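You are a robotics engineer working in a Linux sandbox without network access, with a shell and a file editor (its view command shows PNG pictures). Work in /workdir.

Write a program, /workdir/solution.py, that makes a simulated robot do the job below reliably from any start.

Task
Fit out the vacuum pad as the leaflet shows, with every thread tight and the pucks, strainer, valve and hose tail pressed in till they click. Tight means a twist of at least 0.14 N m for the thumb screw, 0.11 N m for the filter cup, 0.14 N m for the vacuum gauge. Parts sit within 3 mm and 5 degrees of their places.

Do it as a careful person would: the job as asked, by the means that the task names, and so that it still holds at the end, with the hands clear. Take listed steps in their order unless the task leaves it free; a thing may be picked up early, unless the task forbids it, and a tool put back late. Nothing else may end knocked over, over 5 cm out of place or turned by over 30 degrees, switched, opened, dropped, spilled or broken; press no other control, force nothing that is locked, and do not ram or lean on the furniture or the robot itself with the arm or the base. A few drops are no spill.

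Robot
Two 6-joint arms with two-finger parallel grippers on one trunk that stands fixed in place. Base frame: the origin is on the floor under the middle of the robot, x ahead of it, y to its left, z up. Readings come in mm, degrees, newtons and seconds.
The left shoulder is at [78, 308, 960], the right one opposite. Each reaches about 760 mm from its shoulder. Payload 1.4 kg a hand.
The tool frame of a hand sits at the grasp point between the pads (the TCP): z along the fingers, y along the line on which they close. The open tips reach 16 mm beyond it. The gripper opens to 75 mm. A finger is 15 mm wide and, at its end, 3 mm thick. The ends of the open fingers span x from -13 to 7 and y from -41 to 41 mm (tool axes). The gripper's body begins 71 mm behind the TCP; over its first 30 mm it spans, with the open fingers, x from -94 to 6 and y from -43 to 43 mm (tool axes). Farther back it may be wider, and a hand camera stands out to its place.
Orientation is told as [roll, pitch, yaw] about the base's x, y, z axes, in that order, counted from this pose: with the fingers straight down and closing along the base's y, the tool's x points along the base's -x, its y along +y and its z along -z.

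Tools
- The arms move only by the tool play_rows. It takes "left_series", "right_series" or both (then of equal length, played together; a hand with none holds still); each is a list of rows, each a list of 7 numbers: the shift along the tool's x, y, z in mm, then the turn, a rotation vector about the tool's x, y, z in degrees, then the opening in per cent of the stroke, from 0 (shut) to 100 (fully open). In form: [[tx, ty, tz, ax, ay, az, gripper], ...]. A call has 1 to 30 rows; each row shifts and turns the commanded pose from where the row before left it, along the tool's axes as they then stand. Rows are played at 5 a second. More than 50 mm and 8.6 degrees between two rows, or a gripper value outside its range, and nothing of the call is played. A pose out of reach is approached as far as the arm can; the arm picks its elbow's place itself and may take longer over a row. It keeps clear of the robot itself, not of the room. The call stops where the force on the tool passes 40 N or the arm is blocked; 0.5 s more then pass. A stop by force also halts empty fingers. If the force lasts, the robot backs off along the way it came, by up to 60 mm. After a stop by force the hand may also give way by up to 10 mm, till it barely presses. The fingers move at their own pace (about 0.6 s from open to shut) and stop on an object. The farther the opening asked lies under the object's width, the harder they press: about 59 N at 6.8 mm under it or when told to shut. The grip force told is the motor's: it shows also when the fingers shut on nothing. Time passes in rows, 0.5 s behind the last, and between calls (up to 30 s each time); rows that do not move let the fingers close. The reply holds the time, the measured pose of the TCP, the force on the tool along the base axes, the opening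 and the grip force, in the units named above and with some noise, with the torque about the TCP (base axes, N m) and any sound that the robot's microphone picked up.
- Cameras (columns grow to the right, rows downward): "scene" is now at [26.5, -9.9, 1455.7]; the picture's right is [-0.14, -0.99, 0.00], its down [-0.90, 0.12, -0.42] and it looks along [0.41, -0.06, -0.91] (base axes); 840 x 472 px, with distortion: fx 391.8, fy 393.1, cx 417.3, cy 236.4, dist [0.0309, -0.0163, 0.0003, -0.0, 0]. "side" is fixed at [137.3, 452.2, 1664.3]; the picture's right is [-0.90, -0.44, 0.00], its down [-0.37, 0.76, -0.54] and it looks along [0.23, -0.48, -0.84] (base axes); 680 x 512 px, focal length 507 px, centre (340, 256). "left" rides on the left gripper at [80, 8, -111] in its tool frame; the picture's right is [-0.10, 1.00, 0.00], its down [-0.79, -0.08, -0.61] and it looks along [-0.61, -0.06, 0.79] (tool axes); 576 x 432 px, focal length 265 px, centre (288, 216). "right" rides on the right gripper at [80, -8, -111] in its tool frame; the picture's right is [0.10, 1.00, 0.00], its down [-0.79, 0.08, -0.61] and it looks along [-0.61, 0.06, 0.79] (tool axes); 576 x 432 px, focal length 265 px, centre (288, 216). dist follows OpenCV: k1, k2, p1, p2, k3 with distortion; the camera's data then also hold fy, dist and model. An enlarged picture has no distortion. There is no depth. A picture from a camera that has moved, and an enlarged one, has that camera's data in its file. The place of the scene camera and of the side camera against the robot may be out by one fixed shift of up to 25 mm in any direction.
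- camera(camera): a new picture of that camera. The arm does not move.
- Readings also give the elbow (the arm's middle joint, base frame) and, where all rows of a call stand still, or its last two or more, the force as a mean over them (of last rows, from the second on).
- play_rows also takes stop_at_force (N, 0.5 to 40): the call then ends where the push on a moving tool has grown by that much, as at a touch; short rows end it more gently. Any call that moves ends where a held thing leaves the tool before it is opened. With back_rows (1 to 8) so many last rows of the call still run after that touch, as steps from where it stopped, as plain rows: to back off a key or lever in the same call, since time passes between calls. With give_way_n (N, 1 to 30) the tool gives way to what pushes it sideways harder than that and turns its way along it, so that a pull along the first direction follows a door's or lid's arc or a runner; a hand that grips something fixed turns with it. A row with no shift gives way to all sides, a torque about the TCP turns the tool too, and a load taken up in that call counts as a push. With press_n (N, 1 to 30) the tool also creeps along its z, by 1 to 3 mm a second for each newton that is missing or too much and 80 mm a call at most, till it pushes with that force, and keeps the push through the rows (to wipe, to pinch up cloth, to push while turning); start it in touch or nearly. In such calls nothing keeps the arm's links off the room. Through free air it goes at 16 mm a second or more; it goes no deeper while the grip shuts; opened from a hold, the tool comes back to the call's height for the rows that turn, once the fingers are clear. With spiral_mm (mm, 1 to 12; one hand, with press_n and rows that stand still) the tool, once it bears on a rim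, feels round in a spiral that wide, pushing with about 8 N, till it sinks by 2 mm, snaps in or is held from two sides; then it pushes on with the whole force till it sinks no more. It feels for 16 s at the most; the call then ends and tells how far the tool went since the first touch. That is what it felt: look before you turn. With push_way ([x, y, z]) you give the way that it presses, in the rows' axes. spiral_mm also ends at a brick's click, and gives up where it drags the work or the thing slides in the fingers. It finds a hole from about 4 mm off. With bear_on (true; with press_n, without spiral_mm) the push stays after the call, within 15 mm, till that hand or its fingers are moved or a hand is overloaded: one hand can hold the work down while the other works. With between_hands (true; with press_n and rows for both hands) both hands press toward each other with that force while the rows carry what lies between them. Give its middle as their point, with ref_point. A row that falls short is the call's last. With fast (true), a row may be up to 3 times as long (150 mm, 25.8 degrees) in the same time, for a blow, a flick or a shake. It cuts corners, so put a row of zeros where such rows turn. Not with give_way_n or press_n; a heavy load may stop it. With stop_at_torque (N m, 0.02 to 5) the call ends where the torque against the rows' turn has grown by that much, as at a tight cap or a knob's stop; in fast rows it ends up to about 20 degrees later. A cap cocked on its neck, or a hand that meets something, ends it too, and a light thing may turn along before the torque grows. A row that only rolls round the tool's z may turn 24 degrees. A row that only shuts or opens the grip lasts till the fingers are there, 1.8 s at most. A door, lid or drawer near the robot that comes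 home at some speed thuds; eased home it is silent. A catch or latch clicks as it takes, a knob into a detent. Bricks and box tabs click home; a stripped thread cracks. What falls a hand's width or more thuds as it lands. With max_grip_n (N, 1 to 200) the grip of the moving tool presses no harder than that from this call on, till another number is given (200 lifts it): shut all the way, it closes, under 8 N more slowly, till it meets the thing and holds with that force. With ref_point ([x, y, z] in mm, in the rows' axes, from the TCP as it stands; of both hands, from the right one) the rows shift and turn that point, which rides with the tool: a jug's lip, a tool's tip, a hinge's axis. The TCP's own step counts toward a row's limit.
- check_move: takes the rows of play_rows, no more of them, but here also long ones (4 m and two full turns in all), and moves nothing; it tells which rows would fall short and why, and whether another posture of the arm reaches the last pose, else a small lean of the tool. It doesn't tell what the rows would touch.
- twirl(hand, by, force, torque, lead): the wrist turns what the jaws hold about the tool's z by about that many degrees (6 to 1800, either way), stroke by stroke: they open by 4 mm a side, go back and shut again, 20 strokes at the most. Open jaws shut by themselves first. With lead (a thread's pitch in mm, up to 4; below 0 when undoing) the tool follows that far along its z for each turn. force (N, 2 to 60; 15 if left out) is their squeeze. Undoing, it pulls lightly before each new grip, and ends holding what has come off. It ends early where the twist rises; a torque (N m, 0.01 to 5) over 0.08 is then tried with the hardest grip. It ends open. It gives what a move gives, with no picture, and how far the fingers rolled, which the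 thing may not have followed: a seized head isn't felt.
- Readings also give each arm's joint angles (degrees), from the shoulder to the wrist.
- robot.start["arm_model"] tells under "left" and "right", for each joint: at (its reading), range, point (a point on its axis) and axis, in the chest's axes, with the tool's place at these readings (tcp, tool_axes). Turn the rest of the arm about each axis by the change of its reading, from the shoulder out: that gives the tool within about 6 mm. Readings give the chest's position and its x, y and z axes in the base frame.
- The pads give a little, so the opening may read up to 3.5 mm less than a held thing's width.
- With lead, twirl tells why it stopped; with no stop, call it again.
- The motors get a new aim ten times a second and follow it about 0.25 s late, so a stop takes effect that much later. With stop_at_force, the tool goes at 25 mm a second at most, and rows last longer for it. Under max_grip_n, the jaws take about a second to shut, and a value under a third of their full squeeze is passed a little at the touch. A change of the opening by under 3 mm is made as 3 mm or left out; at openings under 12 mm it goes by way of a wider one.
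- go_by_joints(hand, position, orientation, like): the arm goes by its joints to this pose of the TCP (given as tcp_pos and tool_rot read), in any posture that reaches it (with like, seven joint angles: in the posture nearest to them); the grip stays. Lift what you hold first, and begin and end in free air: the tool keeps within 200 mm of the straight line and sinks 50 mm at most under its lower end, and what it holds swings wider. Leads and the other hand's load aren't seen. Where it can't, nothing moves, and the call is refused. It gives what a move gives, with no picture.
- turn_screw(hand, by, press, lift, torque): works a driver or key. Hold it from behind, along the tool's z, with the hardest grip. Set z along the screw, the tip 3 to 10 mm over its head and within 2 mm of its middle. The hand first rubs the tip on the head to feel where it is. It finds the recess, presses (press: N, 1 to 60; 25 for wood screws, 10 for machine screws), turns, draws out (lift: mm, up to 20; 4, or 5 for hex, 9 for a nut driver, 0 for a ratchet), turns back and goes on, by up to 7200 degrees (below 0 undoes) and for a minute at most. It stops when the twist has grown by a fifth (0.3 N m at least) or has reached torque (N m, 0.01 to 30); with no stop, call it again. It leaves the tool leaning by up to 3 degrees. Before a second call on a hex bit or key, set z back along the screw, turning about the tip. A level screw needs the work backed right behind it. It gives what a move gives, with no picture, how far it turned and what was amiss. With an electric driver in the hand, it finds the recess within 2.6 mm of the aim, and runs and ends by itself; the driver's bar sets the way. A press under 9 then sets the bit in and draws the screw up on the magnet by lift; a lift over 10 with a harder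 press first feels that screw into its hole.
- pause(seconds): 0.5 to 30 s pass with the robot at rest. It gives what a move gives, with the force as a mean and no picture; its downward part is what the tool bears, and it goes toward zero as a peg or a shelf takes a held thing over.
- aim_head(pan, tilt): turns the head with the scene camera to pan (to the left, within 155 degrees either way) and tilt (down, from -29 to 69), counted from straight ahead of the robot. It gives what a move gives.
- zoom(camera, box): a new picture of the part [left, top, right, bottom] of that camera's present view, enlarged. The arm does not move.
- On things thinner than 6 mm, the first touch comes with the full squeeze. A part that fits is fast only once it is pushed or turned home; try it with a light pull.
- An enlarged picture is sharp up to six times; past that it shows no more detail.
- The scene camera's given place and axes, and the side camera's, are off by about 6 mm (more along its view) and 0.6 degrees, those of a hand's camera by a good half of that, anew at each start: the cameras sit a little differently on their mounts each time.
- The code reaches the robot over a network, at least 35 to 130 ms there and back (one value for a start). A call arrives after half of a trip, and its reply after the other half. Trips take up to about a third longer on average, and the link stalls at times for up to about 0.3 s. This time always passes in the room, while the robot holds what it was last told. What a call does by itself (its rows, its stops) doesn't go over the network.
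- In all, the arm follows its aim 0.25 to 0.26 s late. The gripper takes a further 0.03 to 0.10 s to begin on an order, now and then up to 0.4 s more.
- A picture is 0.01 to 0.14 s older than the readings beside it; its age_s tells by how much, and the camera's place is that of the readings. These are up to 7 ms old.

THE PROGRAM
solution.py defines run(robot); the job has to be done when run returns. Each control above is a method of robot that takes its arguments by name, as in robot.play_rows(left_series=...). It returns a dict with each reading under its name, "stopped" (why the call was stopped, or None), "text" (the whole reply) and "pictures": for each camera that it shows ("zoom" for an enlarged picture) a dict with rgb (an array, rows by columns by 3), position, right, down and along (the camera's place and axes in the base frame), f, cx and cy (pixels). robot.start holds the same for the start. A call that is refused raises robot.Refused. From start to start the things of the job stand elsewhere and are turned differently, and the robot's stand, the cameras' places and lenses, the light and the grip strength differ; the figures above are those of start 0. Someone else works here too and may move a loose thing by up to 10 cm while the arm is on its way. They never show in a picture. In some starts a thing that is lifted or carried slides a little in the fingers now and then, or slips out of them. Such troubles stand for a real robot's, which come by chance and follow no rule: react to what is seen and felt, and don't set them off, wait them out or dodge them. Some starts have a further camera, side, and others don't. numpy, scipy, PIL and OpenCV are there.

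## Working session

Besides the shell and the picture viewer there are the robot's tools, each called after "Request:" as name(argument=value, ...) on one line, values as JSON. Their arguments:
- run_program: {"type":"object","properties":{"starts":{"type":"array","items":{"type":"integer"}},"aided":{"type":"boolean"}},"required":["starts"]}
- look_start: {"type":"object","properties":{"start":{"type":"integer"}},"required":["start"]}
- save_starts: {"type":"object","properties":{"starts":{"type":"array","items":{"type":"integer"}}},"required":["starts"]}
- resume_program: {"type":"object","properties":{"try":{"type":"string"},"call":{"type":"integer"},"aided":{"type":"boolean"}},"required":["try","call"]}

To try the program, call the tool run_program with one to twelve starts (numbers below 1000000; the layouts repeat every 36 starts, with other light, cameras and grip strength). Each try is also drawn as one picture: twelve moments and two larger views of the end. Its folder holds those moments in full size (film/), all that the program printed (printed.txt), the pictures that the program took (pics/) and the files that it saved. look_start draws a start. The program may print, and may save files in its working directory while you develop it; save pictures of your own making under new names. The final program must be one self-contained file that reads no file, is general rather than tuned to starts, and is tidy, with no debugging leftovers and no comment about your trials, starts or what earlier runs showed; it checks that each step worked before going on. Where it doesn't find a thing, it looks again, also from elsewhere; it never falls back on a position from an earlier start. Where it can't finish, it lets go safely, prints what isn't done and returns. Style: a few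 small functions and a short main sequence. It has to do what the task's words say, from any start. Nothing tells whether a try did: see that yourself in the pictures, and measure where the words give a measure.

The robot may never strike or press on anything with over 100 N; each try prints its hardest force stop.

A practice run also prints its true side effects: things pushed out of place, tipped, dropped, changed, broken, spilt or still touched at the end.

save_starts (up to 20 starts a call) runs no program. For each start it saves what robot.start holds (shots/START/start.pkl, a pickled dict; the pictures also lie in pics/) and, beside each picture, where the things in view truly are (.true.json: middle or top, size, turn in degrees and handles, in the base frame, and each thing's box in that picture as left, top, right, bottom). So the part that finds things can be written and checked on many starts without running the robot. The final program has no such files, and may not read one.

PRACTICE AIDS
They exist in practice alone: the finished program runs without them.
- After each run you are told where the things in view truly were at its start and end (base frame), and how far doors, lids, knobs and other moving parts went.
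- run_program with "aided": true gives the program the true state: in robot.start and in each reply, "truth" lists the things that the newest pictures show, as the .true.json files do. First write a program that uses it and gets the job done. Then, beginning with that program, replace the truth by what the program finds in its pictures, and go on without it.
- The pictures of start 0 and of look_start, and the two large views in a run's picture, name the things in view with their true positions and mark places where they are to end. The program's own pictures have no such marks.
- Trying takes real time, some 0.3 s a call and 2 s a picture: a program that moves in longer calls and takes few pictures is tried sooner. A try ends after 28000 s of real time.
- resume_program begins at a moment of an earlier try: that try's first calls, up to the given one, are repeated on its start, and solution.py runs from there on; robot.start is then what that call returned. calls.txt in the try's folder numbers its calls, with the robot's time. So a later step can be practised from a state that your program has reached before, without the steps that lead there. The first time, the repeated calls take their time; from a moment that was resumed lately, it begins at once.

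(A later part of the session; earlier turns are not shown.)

```bash
cd /workdir; cat src/e_arm.py src/f_plan.py
```

```text
# ---------------------------------------------------------------- the arms

# joint offsets, displacement of the base, displacement of the camera, sag under gravity
ERROR_SIZES = np.array([3, 3, 3, 3, 3, 5] + [8, 8, 8, 0.8, 0.8, 0.8] + [3, 3, 4, 0.4, 0.4, 0.4] + [0.6] * 4)
FRICTION = np.array([0.2, 0.7, 0.6, 0.42, 0.4, 0.42])  # degrees by which each joint trails its command
STIFFNESS = np.array([80, 80, 80, 10, 10, 10])  # N m per radian


class Link:
    """The robot, with its latest readings."""

    def __init__(self, robot):
        self.robot, self.reply, self.clicks = robot, robot.start, 0

    def call(self, control, **arguments):
        try:
            reply = getattr(self.robot, control)(**arguments)
        except self.robot.Refused as refusal:
            raise Trouble(f"{control} was refused: {refusal}") from refusal
        if "left_tcp_pos" in reply:
            self.reply = reply
            self.clicks += "snap" in reply["text"]
            for line in reply["text"].split("\n"):  # DEBUG
                if "heard" in line: note("   <<", line)  # DEBUG
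        return reply

    def zoom(self, camera, middle, width, size):
        """An enlarged picture about a pixel, kept within a picture of that size."""
        extent = np.minimum(np.rint(width * size / size[0]), size)
        corner = np.rint(np.clip(middle - extent / 2, 0, size - extent))
        return self.call("zoom", camera=camera, box=[int(k) for k in (*corner, *(corner + extent))])["pictures"]["zoom"]


class Hand:
    """One arm, with a model of how its true pose differs from its readings."""

    def __init__(self, link, name):
        self.link, self.name, self.side = link, name, SIDES[name]
        self.forget()
        self.white, self.opening = np.full(3, 200.0), 75.0
        self.aim, self.anchored, self.parked = self.read_pose(), False, False
        self.held = self.hold = self.width = None  # the thing in the fingers, its pose in the tool's frame, its width
        self.lens = view_of(link.robot.start["pictures"][name])
        s = self.side
        axes = np.array([[0.0973 * s, -0.7875, -0.6086], [0.9952, 0.0768 * s, 0.0597 * s], [0, -0.6116, 0.7912]])
        self.mount = pose([80.5, -8 * s, -111], Rotation.from_matrix(axes).as_matrix())

    def forget(self):
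        self.errors, self.sightings = np.zeros(len(ERROR_SIZES)), []

    def reading(self, what):
        return self.link.reply[f"{self.name}_{what}"]

    def joints(self):
        return np.delete(self.reading("joint angles"), 2)

    def read_pose(self):
        axes = Rotation.from_euler("xyz", self.reading("tool_rot"), degrees=True).as_matrix()
        return pose(self.reading("tcp_pos"), axes @ DOWN)

    def truly(self, read, errors=None):
        """The true tool pose for a pose as read."""
        errors = self.errors if errors is None else errors
        q = inverse(self.side, read)[0]
        upper, fore, hand = np.moveaxis(np.sin(np.radians(np.cumsum(q[..., 1:4], -1))), -1, 0)
        zero, (a, b, c, d) = 0 * upper, errors[18:]
        sag = np.stack([zero, a * (upper + 0.6 * fore), b * fore, c * hand, d * np.cos(np.radians(q[..., 4])), zero], -1)
        return self.base(errors) @ forward(self.side, q + errors[:6] + sag) @ inv(forward(self.side, q)) @ read

    def base(self, errors):
        return about([430, 0, 780], step(errors[6:12]))

    def as_read(self, true):
        read = true
        for _ in range(4):
            read = read @ inv(self.truly(read)) @ true
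        return read

    def reach(self, true):
        """Joint readings for true tool poses, and their margin to the limits."""
        a, b = self.errors[18:20]
        return inverse(self.side, inv(self.base(self.errors)) @ true, self.errors[:6] + [0, 1.2 * a, b, 0, 0, 0])

    def pose(self):
        return self.truly(self.read_pose())

    def camera_mount(self, errors=None):
        return self.mount @ step((self.errors if errors is None else errors)[12:18])

    def learn(self, seen):
        """Refit the error model, given the camera's true pose at the present readings."""
        self.sightings.append((self.read_pose(), seen))
        reads, cameras = (np.array(column) for column in zip(*self.sightings))

        def misfit(x):
            errors = x * ERROR_SIZES
            apart = gap(self.truly(reads, errors) @ self.camera_mount(errors), cameras)
            return np.concatenate([(apart / [0.6, 0.6, 0.5, 0.12, 0.12, 0.12]).ravel(), x])

        self.errors = least_squares(misfit, self.errors / ERROR_SIZES, loss="soft_l1", f_scale=2, max_nfev=15).x * ERROR_SIZES

    def fingers(self):
        return gripper(self.pose(), self.reading("grip_width"))[:2]

    def look(self, point=None, half=0):
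        """A view from the hand's camera, enlarged to half mm around the point if one is given."""
        C = self.pose() @ self.camera_mount()
        if point is None:
            picture = self.link.call("camera", camera=self.name)["pictures"][self.name]
        else:
            whole = View(self.lens.rgb, C, self.lens.focal, self.lens.centre)
            width = max(2 * half * whole.scale(point) * 1.4, whole.size[0] / 6)
            picture = self.link.zoom(self.name, whole.project(point), width, whole.size)
        view = view_of(picture, C)
        view.white = self.white
        return view

    def go(self, read):
        """Go to a pose (as read) by the joints, after which the commanded pose is known exactly."""
        angles = Rotation.from_matrix(read[:3, :3] @ DOWN).as_euler("xyz", degrees=True)
        reply = self.link.call("go_by_joints", hand=self.name, position=read[:3, 3].tolist(), orientation=angles.tolist(),
                               like=np.insert(inverse(self.side, read)[0], 2, 0).tolist())
        self.anchored, self.parked = not reply["stopped"], False
        self.aim = read if self.anchored else self.read_pose()

    def play(self, aims, openings=None, **options):
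        """Command these poses (as read) one after the other, splitting steps that are too long for a row."""
        path, widths = [self.aim], []
        for aim, self.opening in zip(aims, [self.opening] * len(aims) if openings is None else openings):
            here = path[-1]
            way = gap(here, aim)
            count = int(max(norm(way[:3]) / 49, norm(way[3:]) / 8.5) / (3 if options.get("fast") else 1)) + 1
            path += [here @ step(way * (k + 1) / count) for k in range(count)]
            widths += [min(100, self.opening / 0.75)] * count
        path = np.array(path)
        rows = np.column_stack([gap(path[:-1], path[1:]), widths]).round(4).tolist()
        for start in range(0, len(rows), 30):
            reply = self.link.call("play_rows", **{f"{self.name}_series": rows[start:start + 30]}, **options)
            self.aim, self.parked = path[-1], False
            if reply["stopped"]:
                self.aim, self.anchored = self.read_pose(), False
                break
        if self.held is not None:
            self.held.T = self.pose() @ self.hold
        if reply["stopped"] and "torque grew" not in reply["stopped"]:
            raise Trouble(reply["stopped"])
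        return reply

    def lead(self, poses, push=(0, 0, 0)):
        """Commands for true poses that lead each joint by its friction and by what it gives under the push (N)."""
        reads = self.as_read(poses)
        q = inverse(self.side, reads)[0]
        motion = np.diff(np.vstack([self.joints(), q]), axis=0)
        for k in range(1, len(q)):
            motion[k] += 0.6 * motion[k - 1]
        tips = forward(self.side, q[:, None] + np.vstack([np.zeros(6), np.eye(6) * 0.01]))[..., :3, 3]
        levers = (tips[:, 1:] - tips[:, :1]) / np.radians(0.01) / 1000
        weight = WEIGHTS.get(self.held.kind, 0) if self.held else 0
        ahead = FRICTION * np.clip(motion / 0.25, -1, 1)
        ahead += np.degrees((levers * (push + weight * Z)[..., None, :]).sum(-1) / STIFFNESS)
        return forward(self.side, q + ahead) @ inv(forward(self.side, q)) @ reads

    def follow(self, poses, push=(0, 0, 0), rest=1, **options):
        aims = self.lead(np.array(poses), push)
        return self.play(np.concatenate([aims] + [aims[-1:]] * rest), **options)

    def line(self, target, pace=25, **options):
        """Go straight to a true pose with at most pace mm to a row."""
        here = self.pose()
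        way = gap(here, target)
        count = int(max(norm(way[:3]) / pace, norm(way[3:]) / 7.5)) + 1
        shares = np.arange(1, count + 1)[:, None] / count
        return self.follow(here @ pose(shares * way[:3]) @ turn(shares * way[3:]), **options)

    def settle(self, target, tolerance=1.2):
        """Go to a true pose and work off what the joints' friction leaves."""
        self.line(target, 10)
        for _ in range(3):
            left = gap(self.read_pose(), self.as_read(target))
            if norm(left[:3]) < tolerance:
                break
            self.play([self.aim @ step(0.6 * left)])

    def grip(self, opening, force=200):
        """Open or shut the fingers; returns how wide they then are."""
        self.play([self.aim], [opening], max_grip_n=force)
        return self.reading("grip_width")

    def travel(self, target, relief, opening=None):
        """Swing to a true pose along the joints, raised as far as the things on the way call for."""
        ends = inverse(self.side, np.array([self.read_pose(), self.as_read(target)]))[0]
        points = hand_skin(self.opening)
        if self.held:
            points = np.vstack([points, carry(self.hold, self.held.shape.skin)])

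        def raised(shares, angles):
            q = ends[0] + np.outer(shares, ends[1] - ends[0]) + np.outer(angles, [0, -1, 0, 1, 0, 0])
            return forward(self.side, np.clip(q, LOWEST + 2, HIGHEST - 2))

        for angle in range(0, 40, 2):
            placed = carry(self.truly(raised(np.linspace(0, 1, 50), [angle])), points)
            if (placed[..., 2] - relief.under(placed)[..., -1]).min() > 10:
                break
        across = int(2 + (abs(ends[1] - ends[0]) / [8, 8, 8, 13, 13, 15]).max())
        ramp = ease(np.arange(1, angle // 3 + 2) / (angle // 3 + 1)) * angle if angle else []
        shares = [0] * len(ramp) + [*ease(np.arange(1, across + 1) / across)] + [1] * len(ramp)
        angles = [*ramp] + [angle] * across + [angle - a for a in ramp]
        self.opening = self.opening if opening is None else opening
        self.follow(self.truly(raised(shares, angles)), fast=True)
        if not self.anchored:
            self.go(self.aim)
        if norm(gap(self.read_pose(), self.aim)[:3]) > 25:
            self.anchored = False
            raise Trouble(f"the {self.name} arm did not get to its aim")

    def park(self, relief=None):
        """Move out of the head camera's view."""
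        place = pose([150, -480 * self.side, 1000], DOWN)
        if not self.parked:
            if relief:
                self.travel(self.truly(place), relief)
            else:
                self.go(place)
            self.parked = True


# ---------------------------------------------------------------- choosing grasps

HOVER = 45  # how far above a grasp the hand arrives and leaves
RESTAGE = 10  # the cost of setting a part down to take it anew, on the scale of the costs below
ROOM_COSTS = np.array([np.inf, 9, 5, 2.5, 1, 0])
SPINS, HALF_TURNS = turn(Z, np.arange(0, 360, 15)), turn(np.vstack([np.zeros(3), Z, X, Y]), 180)
ROUND = {  # heights and widths at which the fingers may close on the round parts, the best first
    "puck": [(4, 20), (-6, 6)], "strainer": [(3.5, 19), (-6, 11)], "screw": [(26, 22), (8, 13)], "gauge": [(21, 42)],
    "hose tail": [(7, 15), (25, 8.4)], "valve": [(23, 20), (8, 16)], "cartridge": [(17, 18)], "cup": [(28, 36)],
}
Grasp = collections.namedtuple("Grasp", "cost hand tool width opening")
Grips = collections.namedtuple("Grips", "T width cost")  # tool poses in a part's frame


def symmetries(kind):
    if kind == "cartridge":
        return np.vstack([SPINS, SPINS @ about(12 * Z, turn(X, 180))])
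    return SPINS if kind in ROUND else HALF_TURNS[:{"manifold": 1, "fence": 2}.get(kind, 4)]


def waists(kind):
    """Where the fingers may close on a part: a frame whose y is their way, the width, a cost, the pitches about y."""
    shape, around, above = SHAPES[kind], np.arange(-180, 180, 10), np.arange(-50, 51, 10)
    if kind in ROUND:
        return ([(pose(height * Z), width, rank, around) for rank, (height, width) in enumerate(ROUND[kind])]
                + [(T, np.ptp(shape.corners[:, 2]), 5, [90]) for T in pose(shape.middle) @ turn(X, [90, -90])])
    if kind == "manifold":
        return [(pose([x, 0, 18]) @ T, 36, abs(x) / 15, above) for x in (-32, -20, 18, 30) for T in HALF_TURNS[:2]]
    if kind == "fence":
        return [(pose([x, 0, 27]), 16, abs(x) / 20, above) for x in range(-50, 51, 25)]
    places = shape.radius * np.array([-0.6, -0.3, 0, 0.3, 0.6])
    return [(pose(x * X) @ turn(X, roll) @ pose(2.5 * Z), width, abs(x) / 15, above)
            for x in places for roll, width in ((0, 12), (90, 13))]


@functools.cache
def grips_for(kind):
    """The grips on a part in which the fingers touch nothing of it but the waist."""
    found, profile = [], np.array(FINGER[::-1]).T
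    for (frame, width, cost, pitches), (depth, risk), aside in itertools.product(
            waists(kind), ((2, 3), (4, 1), (7, 0.2), (11, 0)), (-3, 0, 3)):
        for T in frame @ turn(Y, pitches) @ pose(axes=DOWN) @ pose([aside, 0, depth - 16]):
            x, y, z = carry(inv(T), SHAPES[kind].skin).T
            if not ((z < 18) & (x < 8) & (x > np.interp(z, *profile[:2]) - 2) & (abs(y) > width / 2 + 0.5)).any():
                found.append((T, width, cost + risk + abs(aside) / 3))
    return Grips(*map(np.array, zip(*found)))


def hover(tools, height=HOVER):
    """Tool poses drawn back upward in the plane of the fingers."""
    across = tools[..., :3, 1]
    return pose(height * unit(Z - across * across[..., 2:])) @ tools


def tool_costs(hand, tools, widths, relief):
    """How awkward each tool pose is with the fingers at these widths; infinite where it can't be taken."""
    margin = np.minimum(hand.reach(tools)[1], hand.reach(hover(tools))[1] + 2)
    points, fine = hand_skin(*widths), np.flatnonzero(margin > 1)
    fine = fine[relief.room(tools[fine], points[ConvexHull(points).vertices[::2]]) > 0]
    costs = np.full(len(tools), np.inf)
    costs[fine] = ROOM_COSTS[relief.room(tools[fine], points)] + 14 / (margin[fine] + 1)
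    return costs + (angle_between(tools[:, :3, 2], -Z) / 25) ** 2


def ways(hand, kind, grips, places, relief, slack, slant=0.36):
    """For each place of a part and each grip, the cost and the tool pose of the best way to have it there.

    The fingers open by slack, and their way may be out of level by slant."""
    held = symmetries(kind)[:, None] @ grips.T
    rise = np.tensordot(places[:, 2, :3], held[..., :3, 1:3], (1, 2))
    place, spin, grip = np.nonzero((abs(rise[..., 0]) < slant) & (rise[..., 1] < -0.3) & np.isfinite(grips.cost))
    costs = np.full(rise.shape[:3], np.inf)
    for width in np.unique(grips.width[grip]):
        index = tuple(column[grips.width[grip] == width] for column in (place, spin, grip))
        tools = places[index[0]] @ held[index[1:]]
        costs[index] = tool_costs(hand, tools, (width, width + slack), relief) + 8 * abs(tools[:, 2, 1])
    return costs.min(1), lambda place, grip: places[place] @ held[costs[place, :, grip].argmin(), grip]


def levelled(thing):
    """A part's pose; a round one is spun about its axis until its y is level."""
    if thing.kind not in ROUND:
        return thing.T
    x, y, z = thing.T[:3, 2]
    return pose(thing.T[:3, 3]) @ turn(Z, np.degrees(np.arctan2(y, x))) @ turn(Y, np.degrees(np.arccos(min(z, 1))))


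def lay_downs(kind):
    """Ways to set a part down: its attitude as the fingers open, the one it comes to rest in, and how far that is."""
    if "strip" in kind:
        return [(turn(X, roll), np.eye(4), abs(roll)) for roll in (0, 30, -30)]
    if kind not in ROUND:
        return [(np.eye(4), np.eye(4), 0)]
    rests = PARTS[kind].rests + [0] * (kind in ("cartridge", "cup"))
    return [(turn(Y, rest + extra), turn(Y, rest), abs(extra)) for rest in rests for extra in (0, 12)]


class Route:
    """The ways of a part to its goal, straight or by way of a free spot where it is taken anew."""

    def __init__(self, hands, kind, goal, relief, spots):
        self.hands, self.kind, self.goal, self.relief, self.spots = hands, kind, goal, relief, spots

    def straight(self, hand, grips):
        """For each grip the cost of ending at the goal, and a function that gives the tool pose there."""
        if self.goal is None:
            return np.full(len(grips.T), np.inf), None
        costs, tool = ways(hand, self.kind, grips, self.goal[None], self.relief, 7, 0.1)
        slant = angle_between(grips.T[:, :3, 2], -Z)
        return costs[0] + (np.minimum(slant, 180 - slant) / 22) ** 2, lambda grip: tool(0, grip)

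    def stops(self):
        """Poses in which the part may be set down, those it then rests in, and the cost of going on from there."""
        shape, grips, downs, rests, costs = SHAPES[self.kind], grips_for(self.kind), [], [], []
        moves = (pose(self.spots)[:, None] @ turn(Z, np.arange(0, 360, 30))).reshape(-1, 4, 4)
        for *attitude, fall in lay_downs(self.kind):
            down, rest = (moves @ pose(-carry(T, shape.middle) * [1, 1, 0] - carry(T, shape.corners)[:, 2].min() * Z) @ T
                          for T in attitude)
            ground = self.relief.under(carry(rest, shape.skin)) - moves[:, None, 2, 3:]
            flat = (ground[..., -1].max(1) < 2) & ((ground[..., 0] > -2).mean(1) > 0.8)
            downs.append(pose(Z) @ down[flat]), rests.append(rest[flat]), costs.append(np.full(flat.sum(), fall / 6))
        downs, rests, costs = map(np.concatenate, (downs, rests, costs))
        unique, index = np.unique(rests.round(3), axis=0, return_inverse=True)
        onward = 3 * RESTAGE + angle_between(unique[:, :3, 2], Z) / 8 + norm(abs(unique[:, :2, 3]) - [370, 300], axis=1) / 40
        for hand in self.hands:
            ending = grips.cost + self.straight(hand, grips)[0]
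            best = np.argsort(ending)[:90]
            wanted = Grips(grips.T[best], grips.width[best], ending[best])
            onward = np.minimum(onward, (ways(hand, self.kind, wanted, unique, self.relief, 12)[0] + wanted.cost).min(1))
        return downs, rests, RESTAGE + costs + onward[index.ravel()]

    def by_stop(self, hand, grips):
        """For each grip the cost of the way by a stop, and a function that gives the tool pose and the rest there."""
        downs, rests, onward = self.stops
        costs, tool = ways(hand, self.kind, grips, downs, self.relief, 7, 0.9 if "strip" in self.kind else 0.36)
        costs = costs + onward[:, None]
        return costs.min(0, initial=np.inf), lambda grip: (tool(costs[:, grip].argmin(), grip), rests[costs[:, grip].argmin()])

    def grasp(self, thing, relief, random):
        """The best way to take a part up: its cost, the hand, the tool pose, the width and the opening; or None."""
        grips, place, starts = grips_for(self.kind), levelled(thing)[None], []
        for hand, slack in itertools.product(self.hands, (16, 7)):
            costs, tool = ways(hand, self.kind, grips, place, relief, slack)
            starts.append((hand, slack, costs[0] + grips.cost + 20 / slack + random.uniform(0, 0.6, len(grips.T)), tool))
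        onward = {hand: self.straight(hand, grips)[0] for hand in self.hands}
        least = {hand: np.min([costs for other, _, costs, _ in starts if other is hand], 0) for hand in self.hands}
        direct = min((least[hand] + onward[hand]).min() for hand in self.hands)
        for hand in self.hands:
            if least[hand].min() + RESTAGE + 8 < direct:
                best = np.argsort(least[hand] + 100 * np.maximum(least[hand] - least[hand].min() - 14, 0))[:120]
                wanted = Grips(grips.T[best], grips.width[best], least[hand][best])
                onward[hand][best] = np.minimum(onward[hand][best], self.by_stop(hand, wanted)[0])
        hand, slack, costs, tool = min(starts, key=lambda start: (start[2] + onward[start[0]]).min())
        grip = (costs + onward[hand]).argmin()
        cost, width = costs[grip] + onward[hand][grip], grips.width[grip]
        return Grasp(cost, hand, tool(0, grip), width, width + slack) if np.isfinite(cost) else None
```

```bash
cd /workdir; cat src/g_bench.py
```

```text
# ---------------------------------------------------------------- what the robot knows of the table

TABLE_EDGE = 200  # how far the table reaches from the middle of the boards toward the robot


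class Bench:
    """The things on the table, in a frame that is tied to the head camera and levelled by the pad."""

    def __init__(self, robot):
        self.link, self.random = Link(robot), np.random.default_rng(0)
        self.hands = [Hand(self.link, name) for name in SIDES]
        self.pad, self.loose, self.fitted, self.doubted = None, [], [], []
        self.upset = False  # whether a step has failed since the table was last surveyed

    def open(self):
        """Find the pad, the boards and the leaflet."""
        for hand in self.hands:
            hand.park()
        self.link.call("aim_head", pan=0, tilt=56)
        self.head = view_of(self.link.call("camera", camera="scene")["pictures"]["scene"])
        overview, view = self.photograph()
        levelling = about(view.eye, swing(self.pad.T[:3, 2], Z))
        self.head.C = overview.C = view.C = levelling @ view.C
        self.pad.T = levelling @ self.pad.T
        self.table = self.pad.T[2, 3] - PAD_HEIGHT
        middle = self.pad.middle() * [1, 1, 0] + self.table * Z
        self.boards = [find_fixture(view, f"{name} board", middle - 285 * side * Y, [self.pad]) for name, side in SIDES.items()]
        self.homes = [board.T for board in self.boards]
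        self.centre = np.mean(self.homes, 0)[:3, 3]
        self.leaflet = find_fixture(overview, "leaflet", self.centre + 185 * X, [self.pad])
        self.view, self.overview = view, overview  # DEBUG

    def things(self, *left_out):
        every = [self.pad, *self.boards, self.leaflet, *self.loose, *self.fitted]
        return [thing for thing in every if thing not in left_out and all(thing is not hand.held for hand in self.hands)]

    def relief(self, *left_out):
        return Relief(self.things(*left_out), self.table)

    def host(self, kind):
        return next(thing for thing in [self.pad, *self.fitted] if thing.kind == kind)

    def move_work(self, move):
        """Move the pad with all that is fitted to it."""
        for thing in self.pad, *self.fitted:
            thing.T = move @ thing.T

    def photograph(self):
        """An overview and a sharp view of the table from the head camera; also finds the pad in them."""
        head = self.head

        def enlarged(pixel, width):
            return view_of(self.link.zoom("scene", np.array(pixel), width, head.size), head.C)

        overview = enlarged(head.centre, head.size[0])
        if self.pad is None:
            self.pad = Thing("pad", spot_pad(overview))
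            self.corners = head.project(self.pad.middle() + list(itertools.product((-260, 400), (-560, 560), [-18])))
        low, high = np.maximum(self.corners.min(0), 0), np.minimum(self.corners.max(0), head.size)
        extent = head.size * head.focal / SHARP
        counts = np.ceil((high - low - 8) / (extent - 8)).astype(int)
        middles = itertools.product(*map(np.linspace, low + extent / 2, high - extent / 2, counts))
        view = stitch([enlarged(middle, extent[0]) for middle in middles], overview, SHARP)
        view.white = overview.white = plate_white(view, self.pad.T)
        if hasattr(self, "table"):
            pad = follow_flat(view, self.pad, self.fitted)
        else:
            pad = refine(view, self.pad, (), 14, (0.5, 0.5, 2), 16, (10, 1))
            pad = refine(view, pad, (), 4, (0.2, 0.2, 0.5), 4, (10, 1))
        self.move_work(pad.T @ inv(self.pad.T))
        return overview, view

    def survey(self):
        """Bring the places of all things up to date with the head camera."""
        for hand in self.hands:
            hand.park(self.relief())
        _, view = self.photograph()
        for board in self.boards:
            board.T = follow_flat(view, board, [self.pad]).T
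        ground, known, self.loose = [self.pad, *self.boards, *self.fitted], self.loose, []
        for thing in known:
            seen = locate(view, thing.kind, thing.T[None], 6, ground, (2, 2), 1, self.loose)
            if seen.quality > PARTS[thing.kind].sure - 0.06:
                self.loose.append(thing if norm(seen.middle() - thing.middle()) < 4 else seen)
        self.find_parts(view)
        self.view = view  # DEBUG
        shot("survey", view, self.things(self.leaflet))  # DEBUG

    def find_parts(self, view):
        """Look in a view for the parts that are neither fitted nor known to lie somewhere."""
        ground = [self.pad, *self.boards]
        relief = Relief(ground + self.fitted, self.table)
        points = view.on_level(np.mgrid[:view.size[0], :view.size[1]].T, self.table + 5) - self.centre
        free = (points[..., 0] > 5 - TABLE_EDGE) & (points[..., 0] < 330) & (abs(points[..., 1]) < 560)
        free &= ~cover(view, [self.leaflet], 5) & (cv2.erode(view.rgb.max(2), np.ones((9, 9))) > 0)
        maps = clue_maps(view, view.scale(self.centre))
        maps["whiter"] *= ~cover(view, [Thing("plate", self.pad.T)], 2)
        for kind, part in PARTS.items():
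            for _ in range(part.count - sum(thing.kind == kind for thing in self.loose + self.fitted)):
                taken = self.loose + self.fitted
                clue = sum(maps[name] for name in part.clues) * (free & ~cover(view, taken, 2))
                thing = find_part(view, kind, clue, ground, relief, taken, [other for other in self.doubted if other.kind == kind])
                if thing:
                    self.loose.append(thing)
                    note("found", kind, thing.quality, thing.middle() - self.table * Z, angle_between(thing.T[:3, 2], Z))  # DEBUG

    def spots(self, relief, keep_out=0):
        """A few free, level places within easy reach, at least keep_out to the side of the pad's middle."""
        grid = np.mgrid[self.centre[0] - TABLE_EDGE + 60:560:20, -560:561:20, :1].reshape(3, -1).T
        disc = np.vstack([radius * SPINS[:, :3, 0] for radius in (0, 12, 24, 36)])
        heights = relief.under(grid[:, None] + disc)
        grid[:, 2] = heights[:, 0, 0]
        level = (heights[..., -1].max(1) - heights[..., 0].min(1) < 2) & (grid[:, 2] < self.table + PAD_HEIGHT + 2)
        grid = grid[level & (abs(grid[:, 1] - self.pad.middle()[1]) >= keep_out) & (abs(grid[:, 1] - self.centre[1]) < 520)]
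        chosen = []
        for aim in itertools.product((330, 430), (-430, -280, -130, 130, 280, 430), [0]):
            chosen += [norm((grid - aim)[:, :2], axis=1).argmin()] if len(grid) else []
        return grid[np.unique(chosen).astype(int)]

    def route(self, kind, goal, *left_out, keep_out=0):
        relief = self.relief(*left_out)
        return Route(self.hands, kind, goal, relief, self.spots(relief, keep_out))

    def nearest_hand(self, point):
        return min(self.hands, key=lambda hand: norm(point - arm_base(hand.side)))

    def outlooks(self, hand, point, distances, lean, relief):
        """Some tool poses from which the hand's camera sees the point."""
        random, n = self.random, 6000
        leans = turn(random.uniform(-lean, lean, (n, 3)) * [1, 1, 0]) @ turn(Z, random.uniform(-180, 180, n))
        ahead = carry(hand.mount, random.uniform(*distances, (n, 1)) * unit(np.array([0, -0.3, 1])))
        poses = pose(point) @ leans @ pose(axes=DOWN) @ pose(-ahead)
        poses = poses[hand.reach(poses)[1] > 8][:800]
        return poses[relief.room(pose([10, 0, -25]) @ poses, hand_skin(75)) == len(Relief.MARGINS)]

    def tour(self, hand, point, count, relief):
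        """Outlooks on a point that are as unlike each other as may be, in a handy order."""
        poses = self.outlooks(hand, point, (190, 270), 32, relief)
        if len(poses) < count:
            return poses
        q = hand.reach(poses)[0] * [2, 1, 1, 1, 1.5, 0.6]
        chosen = [abs(hand.reach(poses)[0] - hand.joints()).max(1).argmin()]
        while len(chosen) < count:
            chosen.append(np.min([norm(q - q[k], axis=1) for k in chosen], 0).argmax())
        for k in range(1, count):
            chosen[k:] = sorted(chosen[k:], key=lambda other: abs(q[other] - q[chosen[k - 1]]).max())
        return poses[chosen]

    def calibrate(self, hand, board):
        """Learn the arm's errors from its camera's views of the pad and of the board on its side."""
        relief = Relief(self.things(), self.table + 85)
        for _ in range(3):
            hand.forget()
            misses = []
            for fixture, count in (self.pad, 8), (board, 3):
                for target in self.tour(hand, fixture.middle() + 15 * Z, count, relief):
                    hand.travel(target, relief)
                    view, seen = hand.look(), Thing(fixture.kind, fixture.T)
                    if len(hand.sightings) < 4:
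                        view.white = plate_white(view, self.pad.T)
                        seen = search(view, seen, hand.fingers(), 55)
                    seen = refine(view, seen, hand.fingers(), 18, 3, 8, (10, 10))
                    misses.append(norm(seen.middle() - fixture.middle()))
                    if seen.quality > 0.6 and (len(hand.sightings) < 4 or misses[-1] < 12):
                        hand.learn(fixture.T @ inv(seen.T) @ view.C)
                        if fixture is self.pad:
                            hand.white = 350 * unit(plate_white(view, seen.T))
            note("calibrated", hand.name, np.array(misses), len(hand.sightings))  # DEBUG
            if len(hand.sightings) > 6 and np.median(misses[4:]) < 5:
                return hand.park(relief)
        raise Trouble(f"the {hand.name} hand's camera does not make out the pad")

    def use(self, hand):
        """Get the other arm out of the way."""
        for other in self.hands:
            if other is not hand and not other.parked:
                other.park(self.relief())

    def visit(self, hand, thing):
        """A close view of a thing, from as steeply above as the hand can get."""
        relief, point = self.relief(), thing.middle()
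        poses = self.outlooks(hand, point, 150 + thing.shape.radius + np.array([0, 40]), 55, relief)
        if not len(poses):
            raise Trouble(f"the {thing.kind} is out of the {hand.name} hand's sight")
        slant = angle_between((poses @ hand.mount)[:, :3, 3] - point, Z)
        self.use(hand)
        hand.travel(poses[(np.maximum(slant, 22) + abs(hand.reach(poses)[0] - hand.joints()).max(1) / 6).argmin()], relief, 60)
        return hand.look(point, thing.shape.radius + 28)

    def around(self, hand, thing):
        """What may hide a thing from the hand's camera."""
        near = [other for other in self.things(thing, self.leaflet)
                if norm(other.middle() - thing.middle()) < other.shape.radius + thing.shape.radius + 15]
        return hand.fingers() + near

    def confirm(self, thing, seen):
        """Take over the pose in which a loose part was seen, or give the part up as lost."""
        note(" seen", thing.kind, seen.quality, seen.middle() - thing.middle(), angle_between(seen.T[:3, 2], Z))  # DEBUG
        if seen.quality < PARTS[thing.kind].sure - 0.15:
            self.loose.remove(thing)
            self.doubted.append(thing)
            raise Trouble(f"the {thing.kind} is not where it was")
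        thing.T = seen.T

    def inspect(self, hand, thing):
        """Make out from close by how a loose part lies."""
        view, shape = self.visit(hand, thing), thing.shape
        others = self.around(hand, thing)
        if shape.radius > 40:
            seen = search(view, thing, others, 20, 10)
        else:
            poses = np.vstack([pose(thing.middle()) @ attitudes(thing.kind, True) @ pose(-shape.middle), thing.T[None]])
            poses = (pose(np.outer([-6, 6], unit(thing.middle() - view.eye)))[:, None] @ poses).reshape(-1, 4, 4)
            seen = refine(view, locate(view, thing.kind, poses, 20, others, keep=6), others, 3, 8, 8, (8, 6))
        shot("inspect", view, [seen], thing=thing, others=others, head=self.view)  # DEBUG
        self.confirm(thing, seen)

    def sight_held(self, hand, view):
        """Correct where the held part sits in the fingers, between which it may have turned or slid."""
        held, tool = hand.held, hand.pose()
        poses = tool @ about(12 * Z, turn(Y, [0, 5, -5, 10, -10, 17, -17, 25, -25])) @ hand.hold
        seen = locate(view, held.kind, poses, 4, hand.fingers(), (1.5, 0.6, 1.5, 1, 5, 1), 2, axes=tool[:3, :3])
        note(" held", seen.quality, gap(hand.hold, inv(tool) @ seen.T))  # DEBUG
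        if seen.quality > 0.4:
            held.T, hand.hold = seen.T, inv(tool) @ seen.T

    def sight_work(self, hand, kind, point, half=80):
        """A view of a point of the work, in which its pad or manifold and any held part are located again."""
        view, host = hand.look(point, half), self.host(kind)
        others = hand.fingers() + [thing for thing in (*self.fitted, hand.held) if thing and thing is not host]
        seen = refine(view, host, others, 9, (0, 0, 0.8), 0, (3, 3, 1.5, 0.3, 0.3, 0.7))
        note(" work", kind, seen.quality, gap(host.T, seen.T))  # DEBUG
        if seen.quality < 0.5:
            shot("lost work", view, [seen])  # DEBUG
            raise Trouble(f"the {kind} is not where it was")
        self.move_work(seen.T @ inv(host.T))
        if hand.held:
            self.sight_held(hand, view)
            shot("aim", view, [host, hand.held], others=others)  # DEBUG
        return view
```

```bash
cd /workdir; cat src/h_skills.py src/i_main.py
```

```text
# ---------------------------------------------------------------- taking and laying down

SQUEEZE = {"cup": 24, "cartridge": 30}  # newtons; all else takes the full grip


def one_grip(hand):
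    """The grip that a hand has on its part."""
    return Grips(inv(hand.hold)[None], np.array([hand.width]), np.zeros(1))


def take(bench, thing, route):
    """Pick up a loose part in a way that suits its route; returns the hand."""
    grasp = route.grasp(thing, bench.relief(thing), bench.random)
    bench.inspect(grasp.hand if grasp else bench.nearest_hand(thing.middle()), thing)
    for _ in range(4):
        grasp = route.grasp(thing, bench.relief(thing), bench.random)
        if not grasp:
            raise Trouble(f"no way to take the {thing.kind}")
        hand, before = grasp.hand, thing.T
        note("take", thing.kind, hand.name, grasp.cost, "tilt", angle_between(grasp.tool[:3, 2], -Z), grasp.width, grasp.opening)  # DEBUG
        bench.use(hand)
        hand.travel(hover(grasp.tool), bench.relief(), min(grasp.opening, 75))
        view = hand.look(thing.middle(), thing.shape.radius + 15)
        seen = refine(view, thing, bench.around(hand, thing), 8, 3, 3, (2.5, 4))
        shot("hover", view, [seen])  # DEBUG
        bench.confirm(thing, seen)
        tool = thing.T @ inv(before) @ grasp.tool
        if np.isfinite(tool_costs(hand, tool[None], (grasp.width, grasp.opening), bench.relief(thing))[0]):
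            break
        tool = pose(thing.T[:3, 3] - before[:3, 3] + 0.5 * Z) @ grasp.tool
        if np.isfinite(tool_costs(hand, tool[None], (grasp.width, grasp.opening), bench.relief(thing))[0]):
            break
    hand.line(hover(tool, 14))
    hand.settle(tool)
    missed = gap(tool, hand.pose())
    width = hand.grip(0, SQUEEZE.get(thing.kind, 200)) if norm(missed[:3]) < 4 else 0
    note(" grip", width, missed)  # DEBUG
    if not -4 < width - grasp.width < 2:
        hand.grip(min(grasp.opening, 75))
        hand.line(hover(tool))
        raise Trouble(f"the fingers missed the {thing.kind}")
    hand.held, hand.width = thing, grasp.width
    hand.hold = inv(tool @ step(missed * [1, 0, 1, 0, 1, 0])) @ thing.T
    hand.line(hover(hand.pose()), 12)
    bench.sight_held(hand, hand.look(thing.middle(), thing.shape.radius + 10))
    return hand


def let_go(hand):
    """Open the fingers a little and draw back."""
    here, thing = hand.pose(), hand.held
    hand.follow([here], rest=0)
    hand.held = None
    hand.grip(hand.width + 8)
    hand.line(hover(here, 12), 8, rest=0)
    hand.line(hover(here))
    return thing


def set_down(bench, hand, route):
    """Lay the held part on the spot from which its route goes on best."""
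    costs, stop = route.by_stop(hand, one_grip(hand))
    if not np.isfinite(costs[0]):
        raise Trouble(f"no place to lay the {hand.held.kind} down")
    tool, rest = stop(0)
    note("set down", costs[0], tool[:3, 3], "tilt", angle_between(tool[:3, 2], -Z), angle_between((tool @ hand.hold)[:3, 2], Z))  # DEBUG
    hand.travel(hover(tool), route.relief)
    hand.line(hover(tool, 8))
    hand.settle(tool)
    let_go(hand).T = rest


def fetch(bench, kind, goal):
    """Get a part into a hand such that the hand can bring it to the goal; returns the hand."""
    for _ in range(5):
        things = [thing for thing in bench.loose if thing.kind == kind]
        if not things:
            raise Trouble(f"no {kind} is to be seen")
        if len(things) > 1:
            route = bench.route(kind, goal)
            grasps = [route.grasp(thing, bench.relief(thing), bench.random) for thing in things]
            things = [things[np.argmin([grasp.cost if grasp else np.inf for grasp in grasps])]]
        route = bench.route(kind, goal, things[0])
        hand = take(bench, things[0], route)
        straight = route.straight(hand, one_grip(hand))[0][0]
        if straight < RESTAGE + 10 or straight < route.by_stop(hand, one_grip(hand))[0][0] + 3:
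            return hand
        set_down(bench, hand, route)
    raise Trouble(f"no fitting grip on the {kind}")


# ---------------------------------------------------------------- fitting parts

class Seat:
    """Where a part belongs on its host, the heights at which it meets an opening, and how it is put and made fast."""

    def __init__(self, kind, host, place, entries, put, fasten, yaw=0):
        self.kind, self.host, self.T = kind, host, pose(place) @ turn(Z, yaw)
        self.entries, self.put, self.fasten = entries, put, fasten
        self.thing, self.done = None, False

    def pose(self, bench):
        return bench.host(self.host).T @ self.T

    def goal(self, bench):
        """The pose as far down as the fingers have to bring the part."""
        return self.pose(bench) @ pose(Z * (4 if self.entries else 2))


def arrive(bench, hand, seat, start):
    """Carry the held part to a start pose (in the seat's frame) and take aim there.

    Returns a function that gives the tool pose for any such pose, and one that tells the part's present one."""
    costs, tool = bench.route(seat.kind, seat.goal(bench)).straight(hand, one_grip(hand))
    if not np.isfinite(costs[0]):
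        raise Trouble(f"no way to bring the {seat.kind} to its seat")
    spin = inv(seat.goal(bench)) @ tool(0) @ hand.hold

    def tool_at(T):
        return seat.pose(bench) @ T @ spin @ inv(hand.hold)

    note("arrive", seat.kind, costs[0], "tilt", angle_between(tool(0)[:3, 2], -Z))  # DEBUG
    hand.travel(pose(22 * Z) @ tool_at(start), bench.relief())
    hand.line(tool_at(start))
    bench.sight_work(hand, seat.host, seat.pose(bench)[:3, 3], max(80, hand.held.shape.radius + 20))
    return tool_at, lambda: gap(seat.pose(bench), hand.pose() @ hand.hold @ inv(spin))


def peck_in(bench, hand, seat):
    """Dip the part onto its opening, each time a little elsewhere, until it sinks in."""
    tool_at, offset = arrive(bench, hand, seat, pose((seat.entries[0] + 9) * Z))
    for entry in seat.entries:
        drift = np.zeros(3)
        for n in range(28):
            if n % 7 == 6:
                hand.line(tool_at(pose((entry + 4) * Z)))
                bench.sight_work(hand, seat.host, seat.pose(bench)[:3, 3])
            aim = carry(turn(Z, 137.5 * n), 0.45 * np.sqrt(n) * X)
            twist = turn(Z, np.sin(2.1 * n) * min(1, n / 6) * (seat.kind == "fence"))
            heights = entry + np.array([4, 4, 1, -2, -5])[:, None]
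            hand.follow(tool_at(pose(aim - drift + heights * Z) @ twist))
            landed = offset()
            note("  peck", entry, aim[:2], landed, hand.reading("ft_force")[2])  # DEBUG
            if landed[2] < entry - 3:
                break
            drift[:2] += 0.4 * (landed[:2] - aim[:2]).clip(-2, 2)
        else:
            raise Trouble(f"the {seat.kind} does not find its hole")
    hand.line(pose(-2 * Z) @ hand.pose(), push=-2 * Z)


def slide_in(bench, hand, seat):
    """Set the manifold on the pad's board and slide its nipple into the plate."""
    tool_at, offset = arrive(bench, hand, seat, pose([0, -18, 14]))
    inward = seat.pose(bench)[:3, 1]
    for n in range(10):
        aside = 0.7 * (n // 2) * (-1) ** (n // 2)
        hand.settle(tool_at(pose([aside, -15, 1])))
        hand.line(tool_at(pose([aside, -15, 0])), push=-1.5 * Z)
        hand.line(tool_at(pose([aside, 0, 0])), 2, push=1.5 * inward - 1.5 * Z, rest=2)
        note("  slide", offset())  # DEBUG
        if offset()[1] > -8:
            hand.line(tool_at(pose(Y)), 2, push=4.5 * inward - 1.5 * Z, rest=3)
            note("  slide", offset())  # DEBUG
            return
    raise Trouble("the manifold's nipple does not find its hole")


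def lay_in(bench, hand, seat):
    """Dip a corner of the strip into the groove, slide it against the walls at the seat's +x and +y, and lay it flat."""
    corner = SHAPES[seat.kind].corners.max(0) * [1, 1, -1]

    def tipped(x, y, z, roll, pitch):
        return pose([x, y, z]) @ about(corner, turn(Y, pitch) @ turn(X, -roll))

    tool_at, offset = arrive(bench, hand, seat, tipped(-4, -3, 20, 12, 2.5))
    along, across = seat.pose(bench)[:3, :2].T
    for _ in range(4):
        hand.settle(tool_at(tipped(-4, -3, 8, 12, 2.5)))
        hand.line(tool_at(tipped(-4, -3, 2, 12, 2.5)), 2)
        note("  in", offset())  # DEBUG
        hand.line(tool_at(tipped(1, -3, 2, 12, 2.5)), 1.5, push=1.5 * along, rest=2)
        note("  end", offset())  # DEBUG
        hand.follow([tool_at(tipped(1, -3, 2, 12, pitch)) for pitch in (2, 1.5, 1, 0.5, 0)], 1.5 * along - Z)
        hand.line(tool_at(tipped(0.5, 1, 2, 12, 0)), 1.5, push=0.7 * along + 1.5 * across - Z, rest=2)
        note("  wall", offset())  # DEBUG
        hand.follow([tool_at(tipped(0.5, 1, 2 - k / 4, 12 - 1.5 * k, 0)) for k in range(9)], 1.5 * across - 2 * Z, rest=2)
        hand.line(tool_at(pose(0.5 * Y)), push=-5 * Z, rest=2)
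        note("  laid", offset())  # DEBUG
        if offset()[2] < 2.5:
            return
        hand.line(tool_at(tipped(-4, -3, 20, 12, 2.5)), 8)
        bench.sight_work(hand, seat.host, seat.pose(bench)[:3, 3], 100)
    raise Trouble(f"the {seat.kind} does not go into the groove")


def measure(bench, hand, seat):
    """Look at the part on a seat; returns how far it is off (mm, degrees), with its spin left out if it is round."""
    thing = seat.thing
    view = bench.sight_work(hand, seat.host, thing.middle(), max(70, thing.shape.radius + 20))
    others = bench.around(hand, thing)
    poses = seat.pose(bench) @ pose(np.outer([0, 3, 6, 10], Z))
    seen = locate(view, seat.kind, np.vstack([poses, thing.T[None]]), 7, others, (2, 3))
    seen = refine(view, seen, others, 2, 2, 2, (1.5, 2))
    off = gap(seat.pose(bench), seen.T)
    if seat.kind in ROUND:
        off[3:] = rotvec(swing(Z, (inv(seat.pose(bench)) @ seen.T)[:3, 2]))
    note("measure", seat.kind, seen.quality, off)  # DEBUG
    shot("measure", view, [seen], others=others, crop=(thing.middle(), thing.shape.radius + 20))  # DEBUG
    thing.T = seen.T
    if seen.quality < PARTS[seat.kind].sure - 0.2 or norm(off[:2]) > 3.5 or off[2] > (seat.entries or [5])[-1] - 1.5:
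        bench.fitted.remove(thing)
        bench.loose.append(thing)
        seat.thing = None
        raise Trouble(f"the {seat.kind} is not on its seat")
    return off


def fingertip(bench, points, relief, slant=30):
    """The best hand and tool poses to have the shut fingertips at these points, in one attitude; or None."""
    leans = turn(np.array(list(itertools.product(range(-slant, slant + 1, 10), repeat=2))) @ [X, Y])
    attitude = (leans[:, None] @ SPINS).reshape(-1, 4, 4) @ pose(axes=DOWN)
    tips = carry(attitude, np.array([[6, 3, 16], [6, -3, 16], [-6, 3, 16], [-6, -3, 16]]))
    weights = np.exp(-tips[..., 2:] + tips[..., 2:].min(1, keepdims=True))
    lowest = (tips * weights).sum(1) / weights.sum(1) * [1, 1, 0] + tips[..., 2:].min(1) * Z
    tools = pose(np.array(points)[:, None] - lowest) @ attitude
    costs = np.array([sum(tool_costs(hand, pose(2 * Z) @ row, [0], relief) for row in tools) for hand in bench.hands])
    costs += 6 * np.array([[hand.parked] for hand in bench.hands]) + bench.random.uniform(0, 0.5, costs.shape)
    which, best = np.unravel_index(costs.argmin(), costs.shape)
    if not np.isfinite(costs.min()):
        raise Trouble("no way to get the fingertips there")
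    return bench.hands[which], tools[:, best]


def poke(bench, seat, spot, force):
    """Press on a spot of the seated part (in its frame) with the fingertips, up to the force or to a click."""
    hand, (tool,) = fingertip(bench, [carry(seat.thing.T, spot)], bench.relief(seat.thing))
    tool, clicks = inv(bench.pad.T) @ tool, bench.link.clicks
    bench.use(hand)
    hand.travel(pose(30 * Z) @ bench.pad.T @ tool, bench.relief(), 0)
    bench.sight_work(hand, seat.host, seat.thing.middle())
    hand.settle(pose(4 * Z) @ bench.pad.T @ tool)
    hand.line(bench.pad.T @ tool, 2, push=-3 * Z)
    for push in np.linspace(0, force, int(force / 5) + 1)[1:]:
        hand.follow([pose(-Z) @ bench.pad.T @ tool], -push * Z, rest=2)
        note("  poke", push, hand.reading("ft_force"), gap(bench.pad.T @ tool, hand.pose())[:3])  # DEBUG
        if bench.link.clicks > clicks:
            break
    hand.follow([bench.pad.T @ tool], rest=0)
    hand.line(pose(30 * Z) @ bench.pad.T @ tool)
    hand.grip(50)
    return hand


def is_home(off):
    return norm(off[:3]) < 2.6 and norm(off[3:]) < 4


def click_home(bench, hand, seat):
    for _ in range(3):
        if bench.link.clicks > seat.clicks:
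            break
        hand = poke(bench, seat, seat.thing.shape.corners[:, 2].max() * Z, 33)
    return is_home(measure(bench, hand, seat)) and bench.link.clicks > seat.clicks


def press_home(bench, hand, seat):
    reach, _, top = seat.thing.shape.corners.max(0)
    for x in (0,) if seat.kind in ROUND else (-0.6 * reach, 0.6 * reach):
        hand = poke(bench, seat, np.array([x, 0, top]), 20)
    return is_home(measure(bench, hand, seat))


def rest_home(bench, hand, seat):
    return is_home(measure(bench, hand, seat))


SLIP_GRIP = {"screw": 45, "gauge": 24, "cup": 24}  # newtons, at which the fingers slip before the thread suffers


def turning_range(bench, seat):
    """The hand that can turn a seated part the farthest in one stroke, and its tool poses for that stroke."""
    (height, width), best = ROUND[seat.kind][0], (0, None, None)
    relief, top = bench.relief(seat.thing), seat.thing.shape.corners[:, 2].max()
    tools = seat.pose(bench) @ turn(Z, np.arange(0, -720, -10)) @ pose((top - 9 + 16) * Z, DOWN)
    for hand in bench.hands:
        q, margin = hand.reach(tools)
        fine = (margin > 3) & (hand.reach(hover(tools, 30))[1] > 1) & (relief.room(tools, hand_skin(width, width + 8)) > 1)
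        for first in range(36):
            count = np.argmin(np.append(fine[first:first + 21], False))
            score = count + margin[first:first + count + 1].min().clip(0, 20) / 10 - 3 * hand.parked
            if count > 3 and score > best[0]:
                best = score, hand, tools[first:first + count]
    if best[1] is None:
        raise Trouble(f"no room to turn the {seat.kind}")
    return best[1:]


def screw_home(bench, hand, seat):
    """Turn the part in stroke by stroke until the twist rises, then draw it tight."""
    hand, tools = turning_range(bench, seat)
    width, before = ROUND[seat.kind][0][1], bench.pad.T
    bench.use(hand)
    hand.travel(hover(tools[0], 30), bench.relief(), width + 9)
    rise = measure(bench, hand, seat)[2]
    tools = pose(rise / 2 * Z) @ bench.pad.T @ inv(before) @ tools
    hand.settle(tools[0])
    note("strokes", hand.name, len(tools))  # DEBUG

    def stroke(poses, force, torque):
        reached = norm(gap(hand.pose(), tools)[:, 3:], axis=1).argmin()
        hand.play([hand.aim], [width + 9])
        hand.follow(np.vstack([tools[reached::-2], tools[:1]]), fast=True)
        hand.grip(0, force)
        reply = hand.follow(poses, -2.5 * Z, rest=0, fast=True, stop_at_torque=torque)
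        note("  stroke", reply["time"], hand.reading("grip_width"), gap(tools[0], hand.pose()), hand.reading("ft_torque")[2], reply["stopped"] or "")  # DEBUG
        return reply["stopped"]

    for _ in range(3400 // (10 * len(tools))):
        if stroke(tools[::2], 15, 0.12):
            break
    fine = about(seat.pose(bench)[:3, 3], turn(Z, -np.arange(1, min(10 * len(tools) - 10, 90), 3))) @ tools[0]
    tight = any(stroke(fine, SLIP_GRIP[seat.kind], 0.22) for _ in range(4))
    twist = hand.reading("ft_torque")[2]
    hand.width = width
    let_go(hand)
    return is_home(measure(bench, hand, seat)) and tight


def draw_near(bench):
    """Pull the pad by its rim toward the robot, as far as the table's edge allows, so that the arms reach all of it."""
    corners = carry(bench.pad.T, bench.pad.shape.corners)
    pull = min(bench.pad.T[0, 3] - 360, corners[:, 0].min() - (bench.centre[0] - TABLE_EDGE - 45))
    if pull < 20:
        return
    rims = bench.pad.T @ pose([[-85.5, -25, 0], [85.5, -25, 0], [7, -70.7, 0], [7, 70.7, 0]]) @ turn(Z, [90, 90, 0, 0])
    tools = rims[rims[:, 0, 3].argmin()] @ HALF_TURNS[:2, None] @ turn(Y, np.arange(-20, 21, 10)) @ pose(12.5 * Z, DOWN)
    tools, relief = tools.reshape(-1, 4, 4), bench.relief()
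    costs = np.array([tool_costs(hand, pose(8 * Z) @ tools, [17], relief) for hand in bench.hands])
    which, best = np.unravel_index(costs.argmin(), costs.shape)
    hand, grip = bench.hands[which], inv(bench.pad.T) @ tools[best]
    bench.use(hand)
    hand.travel(hover(tools[best], 25), relief, 17)
    bench.sight_work(hand, "pad", tools[best][:3, 3], 100)
    hand.settle(hover(bench.pad.T @ grip, 7))
    hand.line(bench.pad.T @ grip, 2, push=-2 * Z)
    width, here = hand.grip(0, 40), hand.pose()
    if width > 4:
        hand.line(pose(-pull * X) @ here, 6, push=-10 * X)
    note("drag", pull, width, hand.pose()[:3, 3] - here[:3, 3])  # DEBUG
    bench.move_work(pose((hand.pose()[:3, 3] - here[:3, 3]) * [1, 1, 0]))
    hand.width = 9
    let_go(hand)


# ---------------------------------------------------------------- the job

def leaflet_steps():
    return [
        Seat("manifold", "pad", (0, -109, -17), [], slide_in, rest_home),
        *(Seat("screw", "pad", (x, -145, -11), [14, 8], peck_in, screw_home) for x in (40, -40)),
        *(Seat("puck", "pad", (x, y, 0), [9], peck_in, click_home) for x, y in PUCK_HOLES),
        Seat("strainer", "pad", (0, 0, 0), [9], peck_in, click_home),
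        Seat("long strip", "pad", (0, -60, 1.5), [], lay_in, rest_home, yaw=180),
        Seat("short strip", "pad", (75, 0, 1.5), [], lay_in, rest_home, yaw=-90),
        Seat("short strip", "pad", (-75, 0, 1.5), [], lay_in, rest_home, yaw=-90),
        Seat("long strip", "pad", (0, 60, 1.5), [], lay_in, rest_home, yaw=180),
        Seat("fence", "pad", (114, 0, -17), [12], peck_in, press_home, yaw=90),
        Seat("cartridge", "manifold", (-28, 0, 30), [11], peck_in, press_home),
        Seat("cup", "manifold", (-28, 0, 24), [30, 6], peck_in, screw_home),
        Seat("gauge", "manifold", (22, 0, 24), [11], peck_in, screw_home),
        Seat("hose tail", "manifold", (-67, 0, 24), [11], peck_in, click_home),
        Seat("valve", "manifold", (66.5, 0, 24), [11], peck_in, click_home),
    ]


def fit_part(bench, seat):
    """Bring a part onto its seat, unless it is there already, and make it fast."""
    if seat.thing is None:
        hand = fetch(bench, seat.kind, seat.goal(bench))
        seat.clicks = bench.link.clicks
        seat.put(bench, hand, seat)
        seat.thing = let_go(hand)
        bench.loose.remove(seat.thing)
        bench.fitted.append(seat.thing)
    else:
        hand = bench.nearest_hand(seat.thing.middle())
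        bench.visit(hand, seat.thing)
    if seat.fasten is not rest_home:
        measure(bench, hand, seat)
    seat.done = seat.fasten(bench, hand, seat)
    if not seat.done:
        raise Trouble(f"the {seat.kind} is not fast yet")


def prepare(bench):
    """Clear the pad's way and draw it near."""
    pad = bench.pad.middle()
    for thing in list(bench.loose):
        points = carry(thing.T, thing.shape.corners)
        if pad[0] > 394 and (abs(points[:, 1] - pad[1]) < 140)[points[:, 0] < pad[0] + 100].any():
            route = bench.route(thing.kind, None, thing, keep_out=200)
            set_down(bench, take(bench, thing, route), route)
    draw_near(bench)


def recover(bench):
    """Lay down what a hand still holds, get the hands clear and look at the table anew."""
    for hand in bench.hands:
        if not hand.parked:
            if hand.held and abs(hand.reading("grip_width") - hand.width) < 4:
                hand.line(hover(hand.pose()), 12)
                set_down(bench, hand, bench.route(hand.held.kind, None, keep_out=200))
            else:
                hand.width = min(hand.reading("grip_width"), 60)
                let_go(hand)
    bench.survey()


def persist(bench, action, *arguments, tries=4):
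    """Do something, recovering and trying again after trouble; returns whether it got done."""
    for attempt in range(tries):
        try:
            if attempt or bench.upset:
                recover(bench)
            bench.upset = False
            action(bench, *arguments)
            return True
        except Trouble as trouble:
            bench.upset = True
            note("TROUBLE", trouble, bench.link.reply["time"])  # DEBUG
    return False
```

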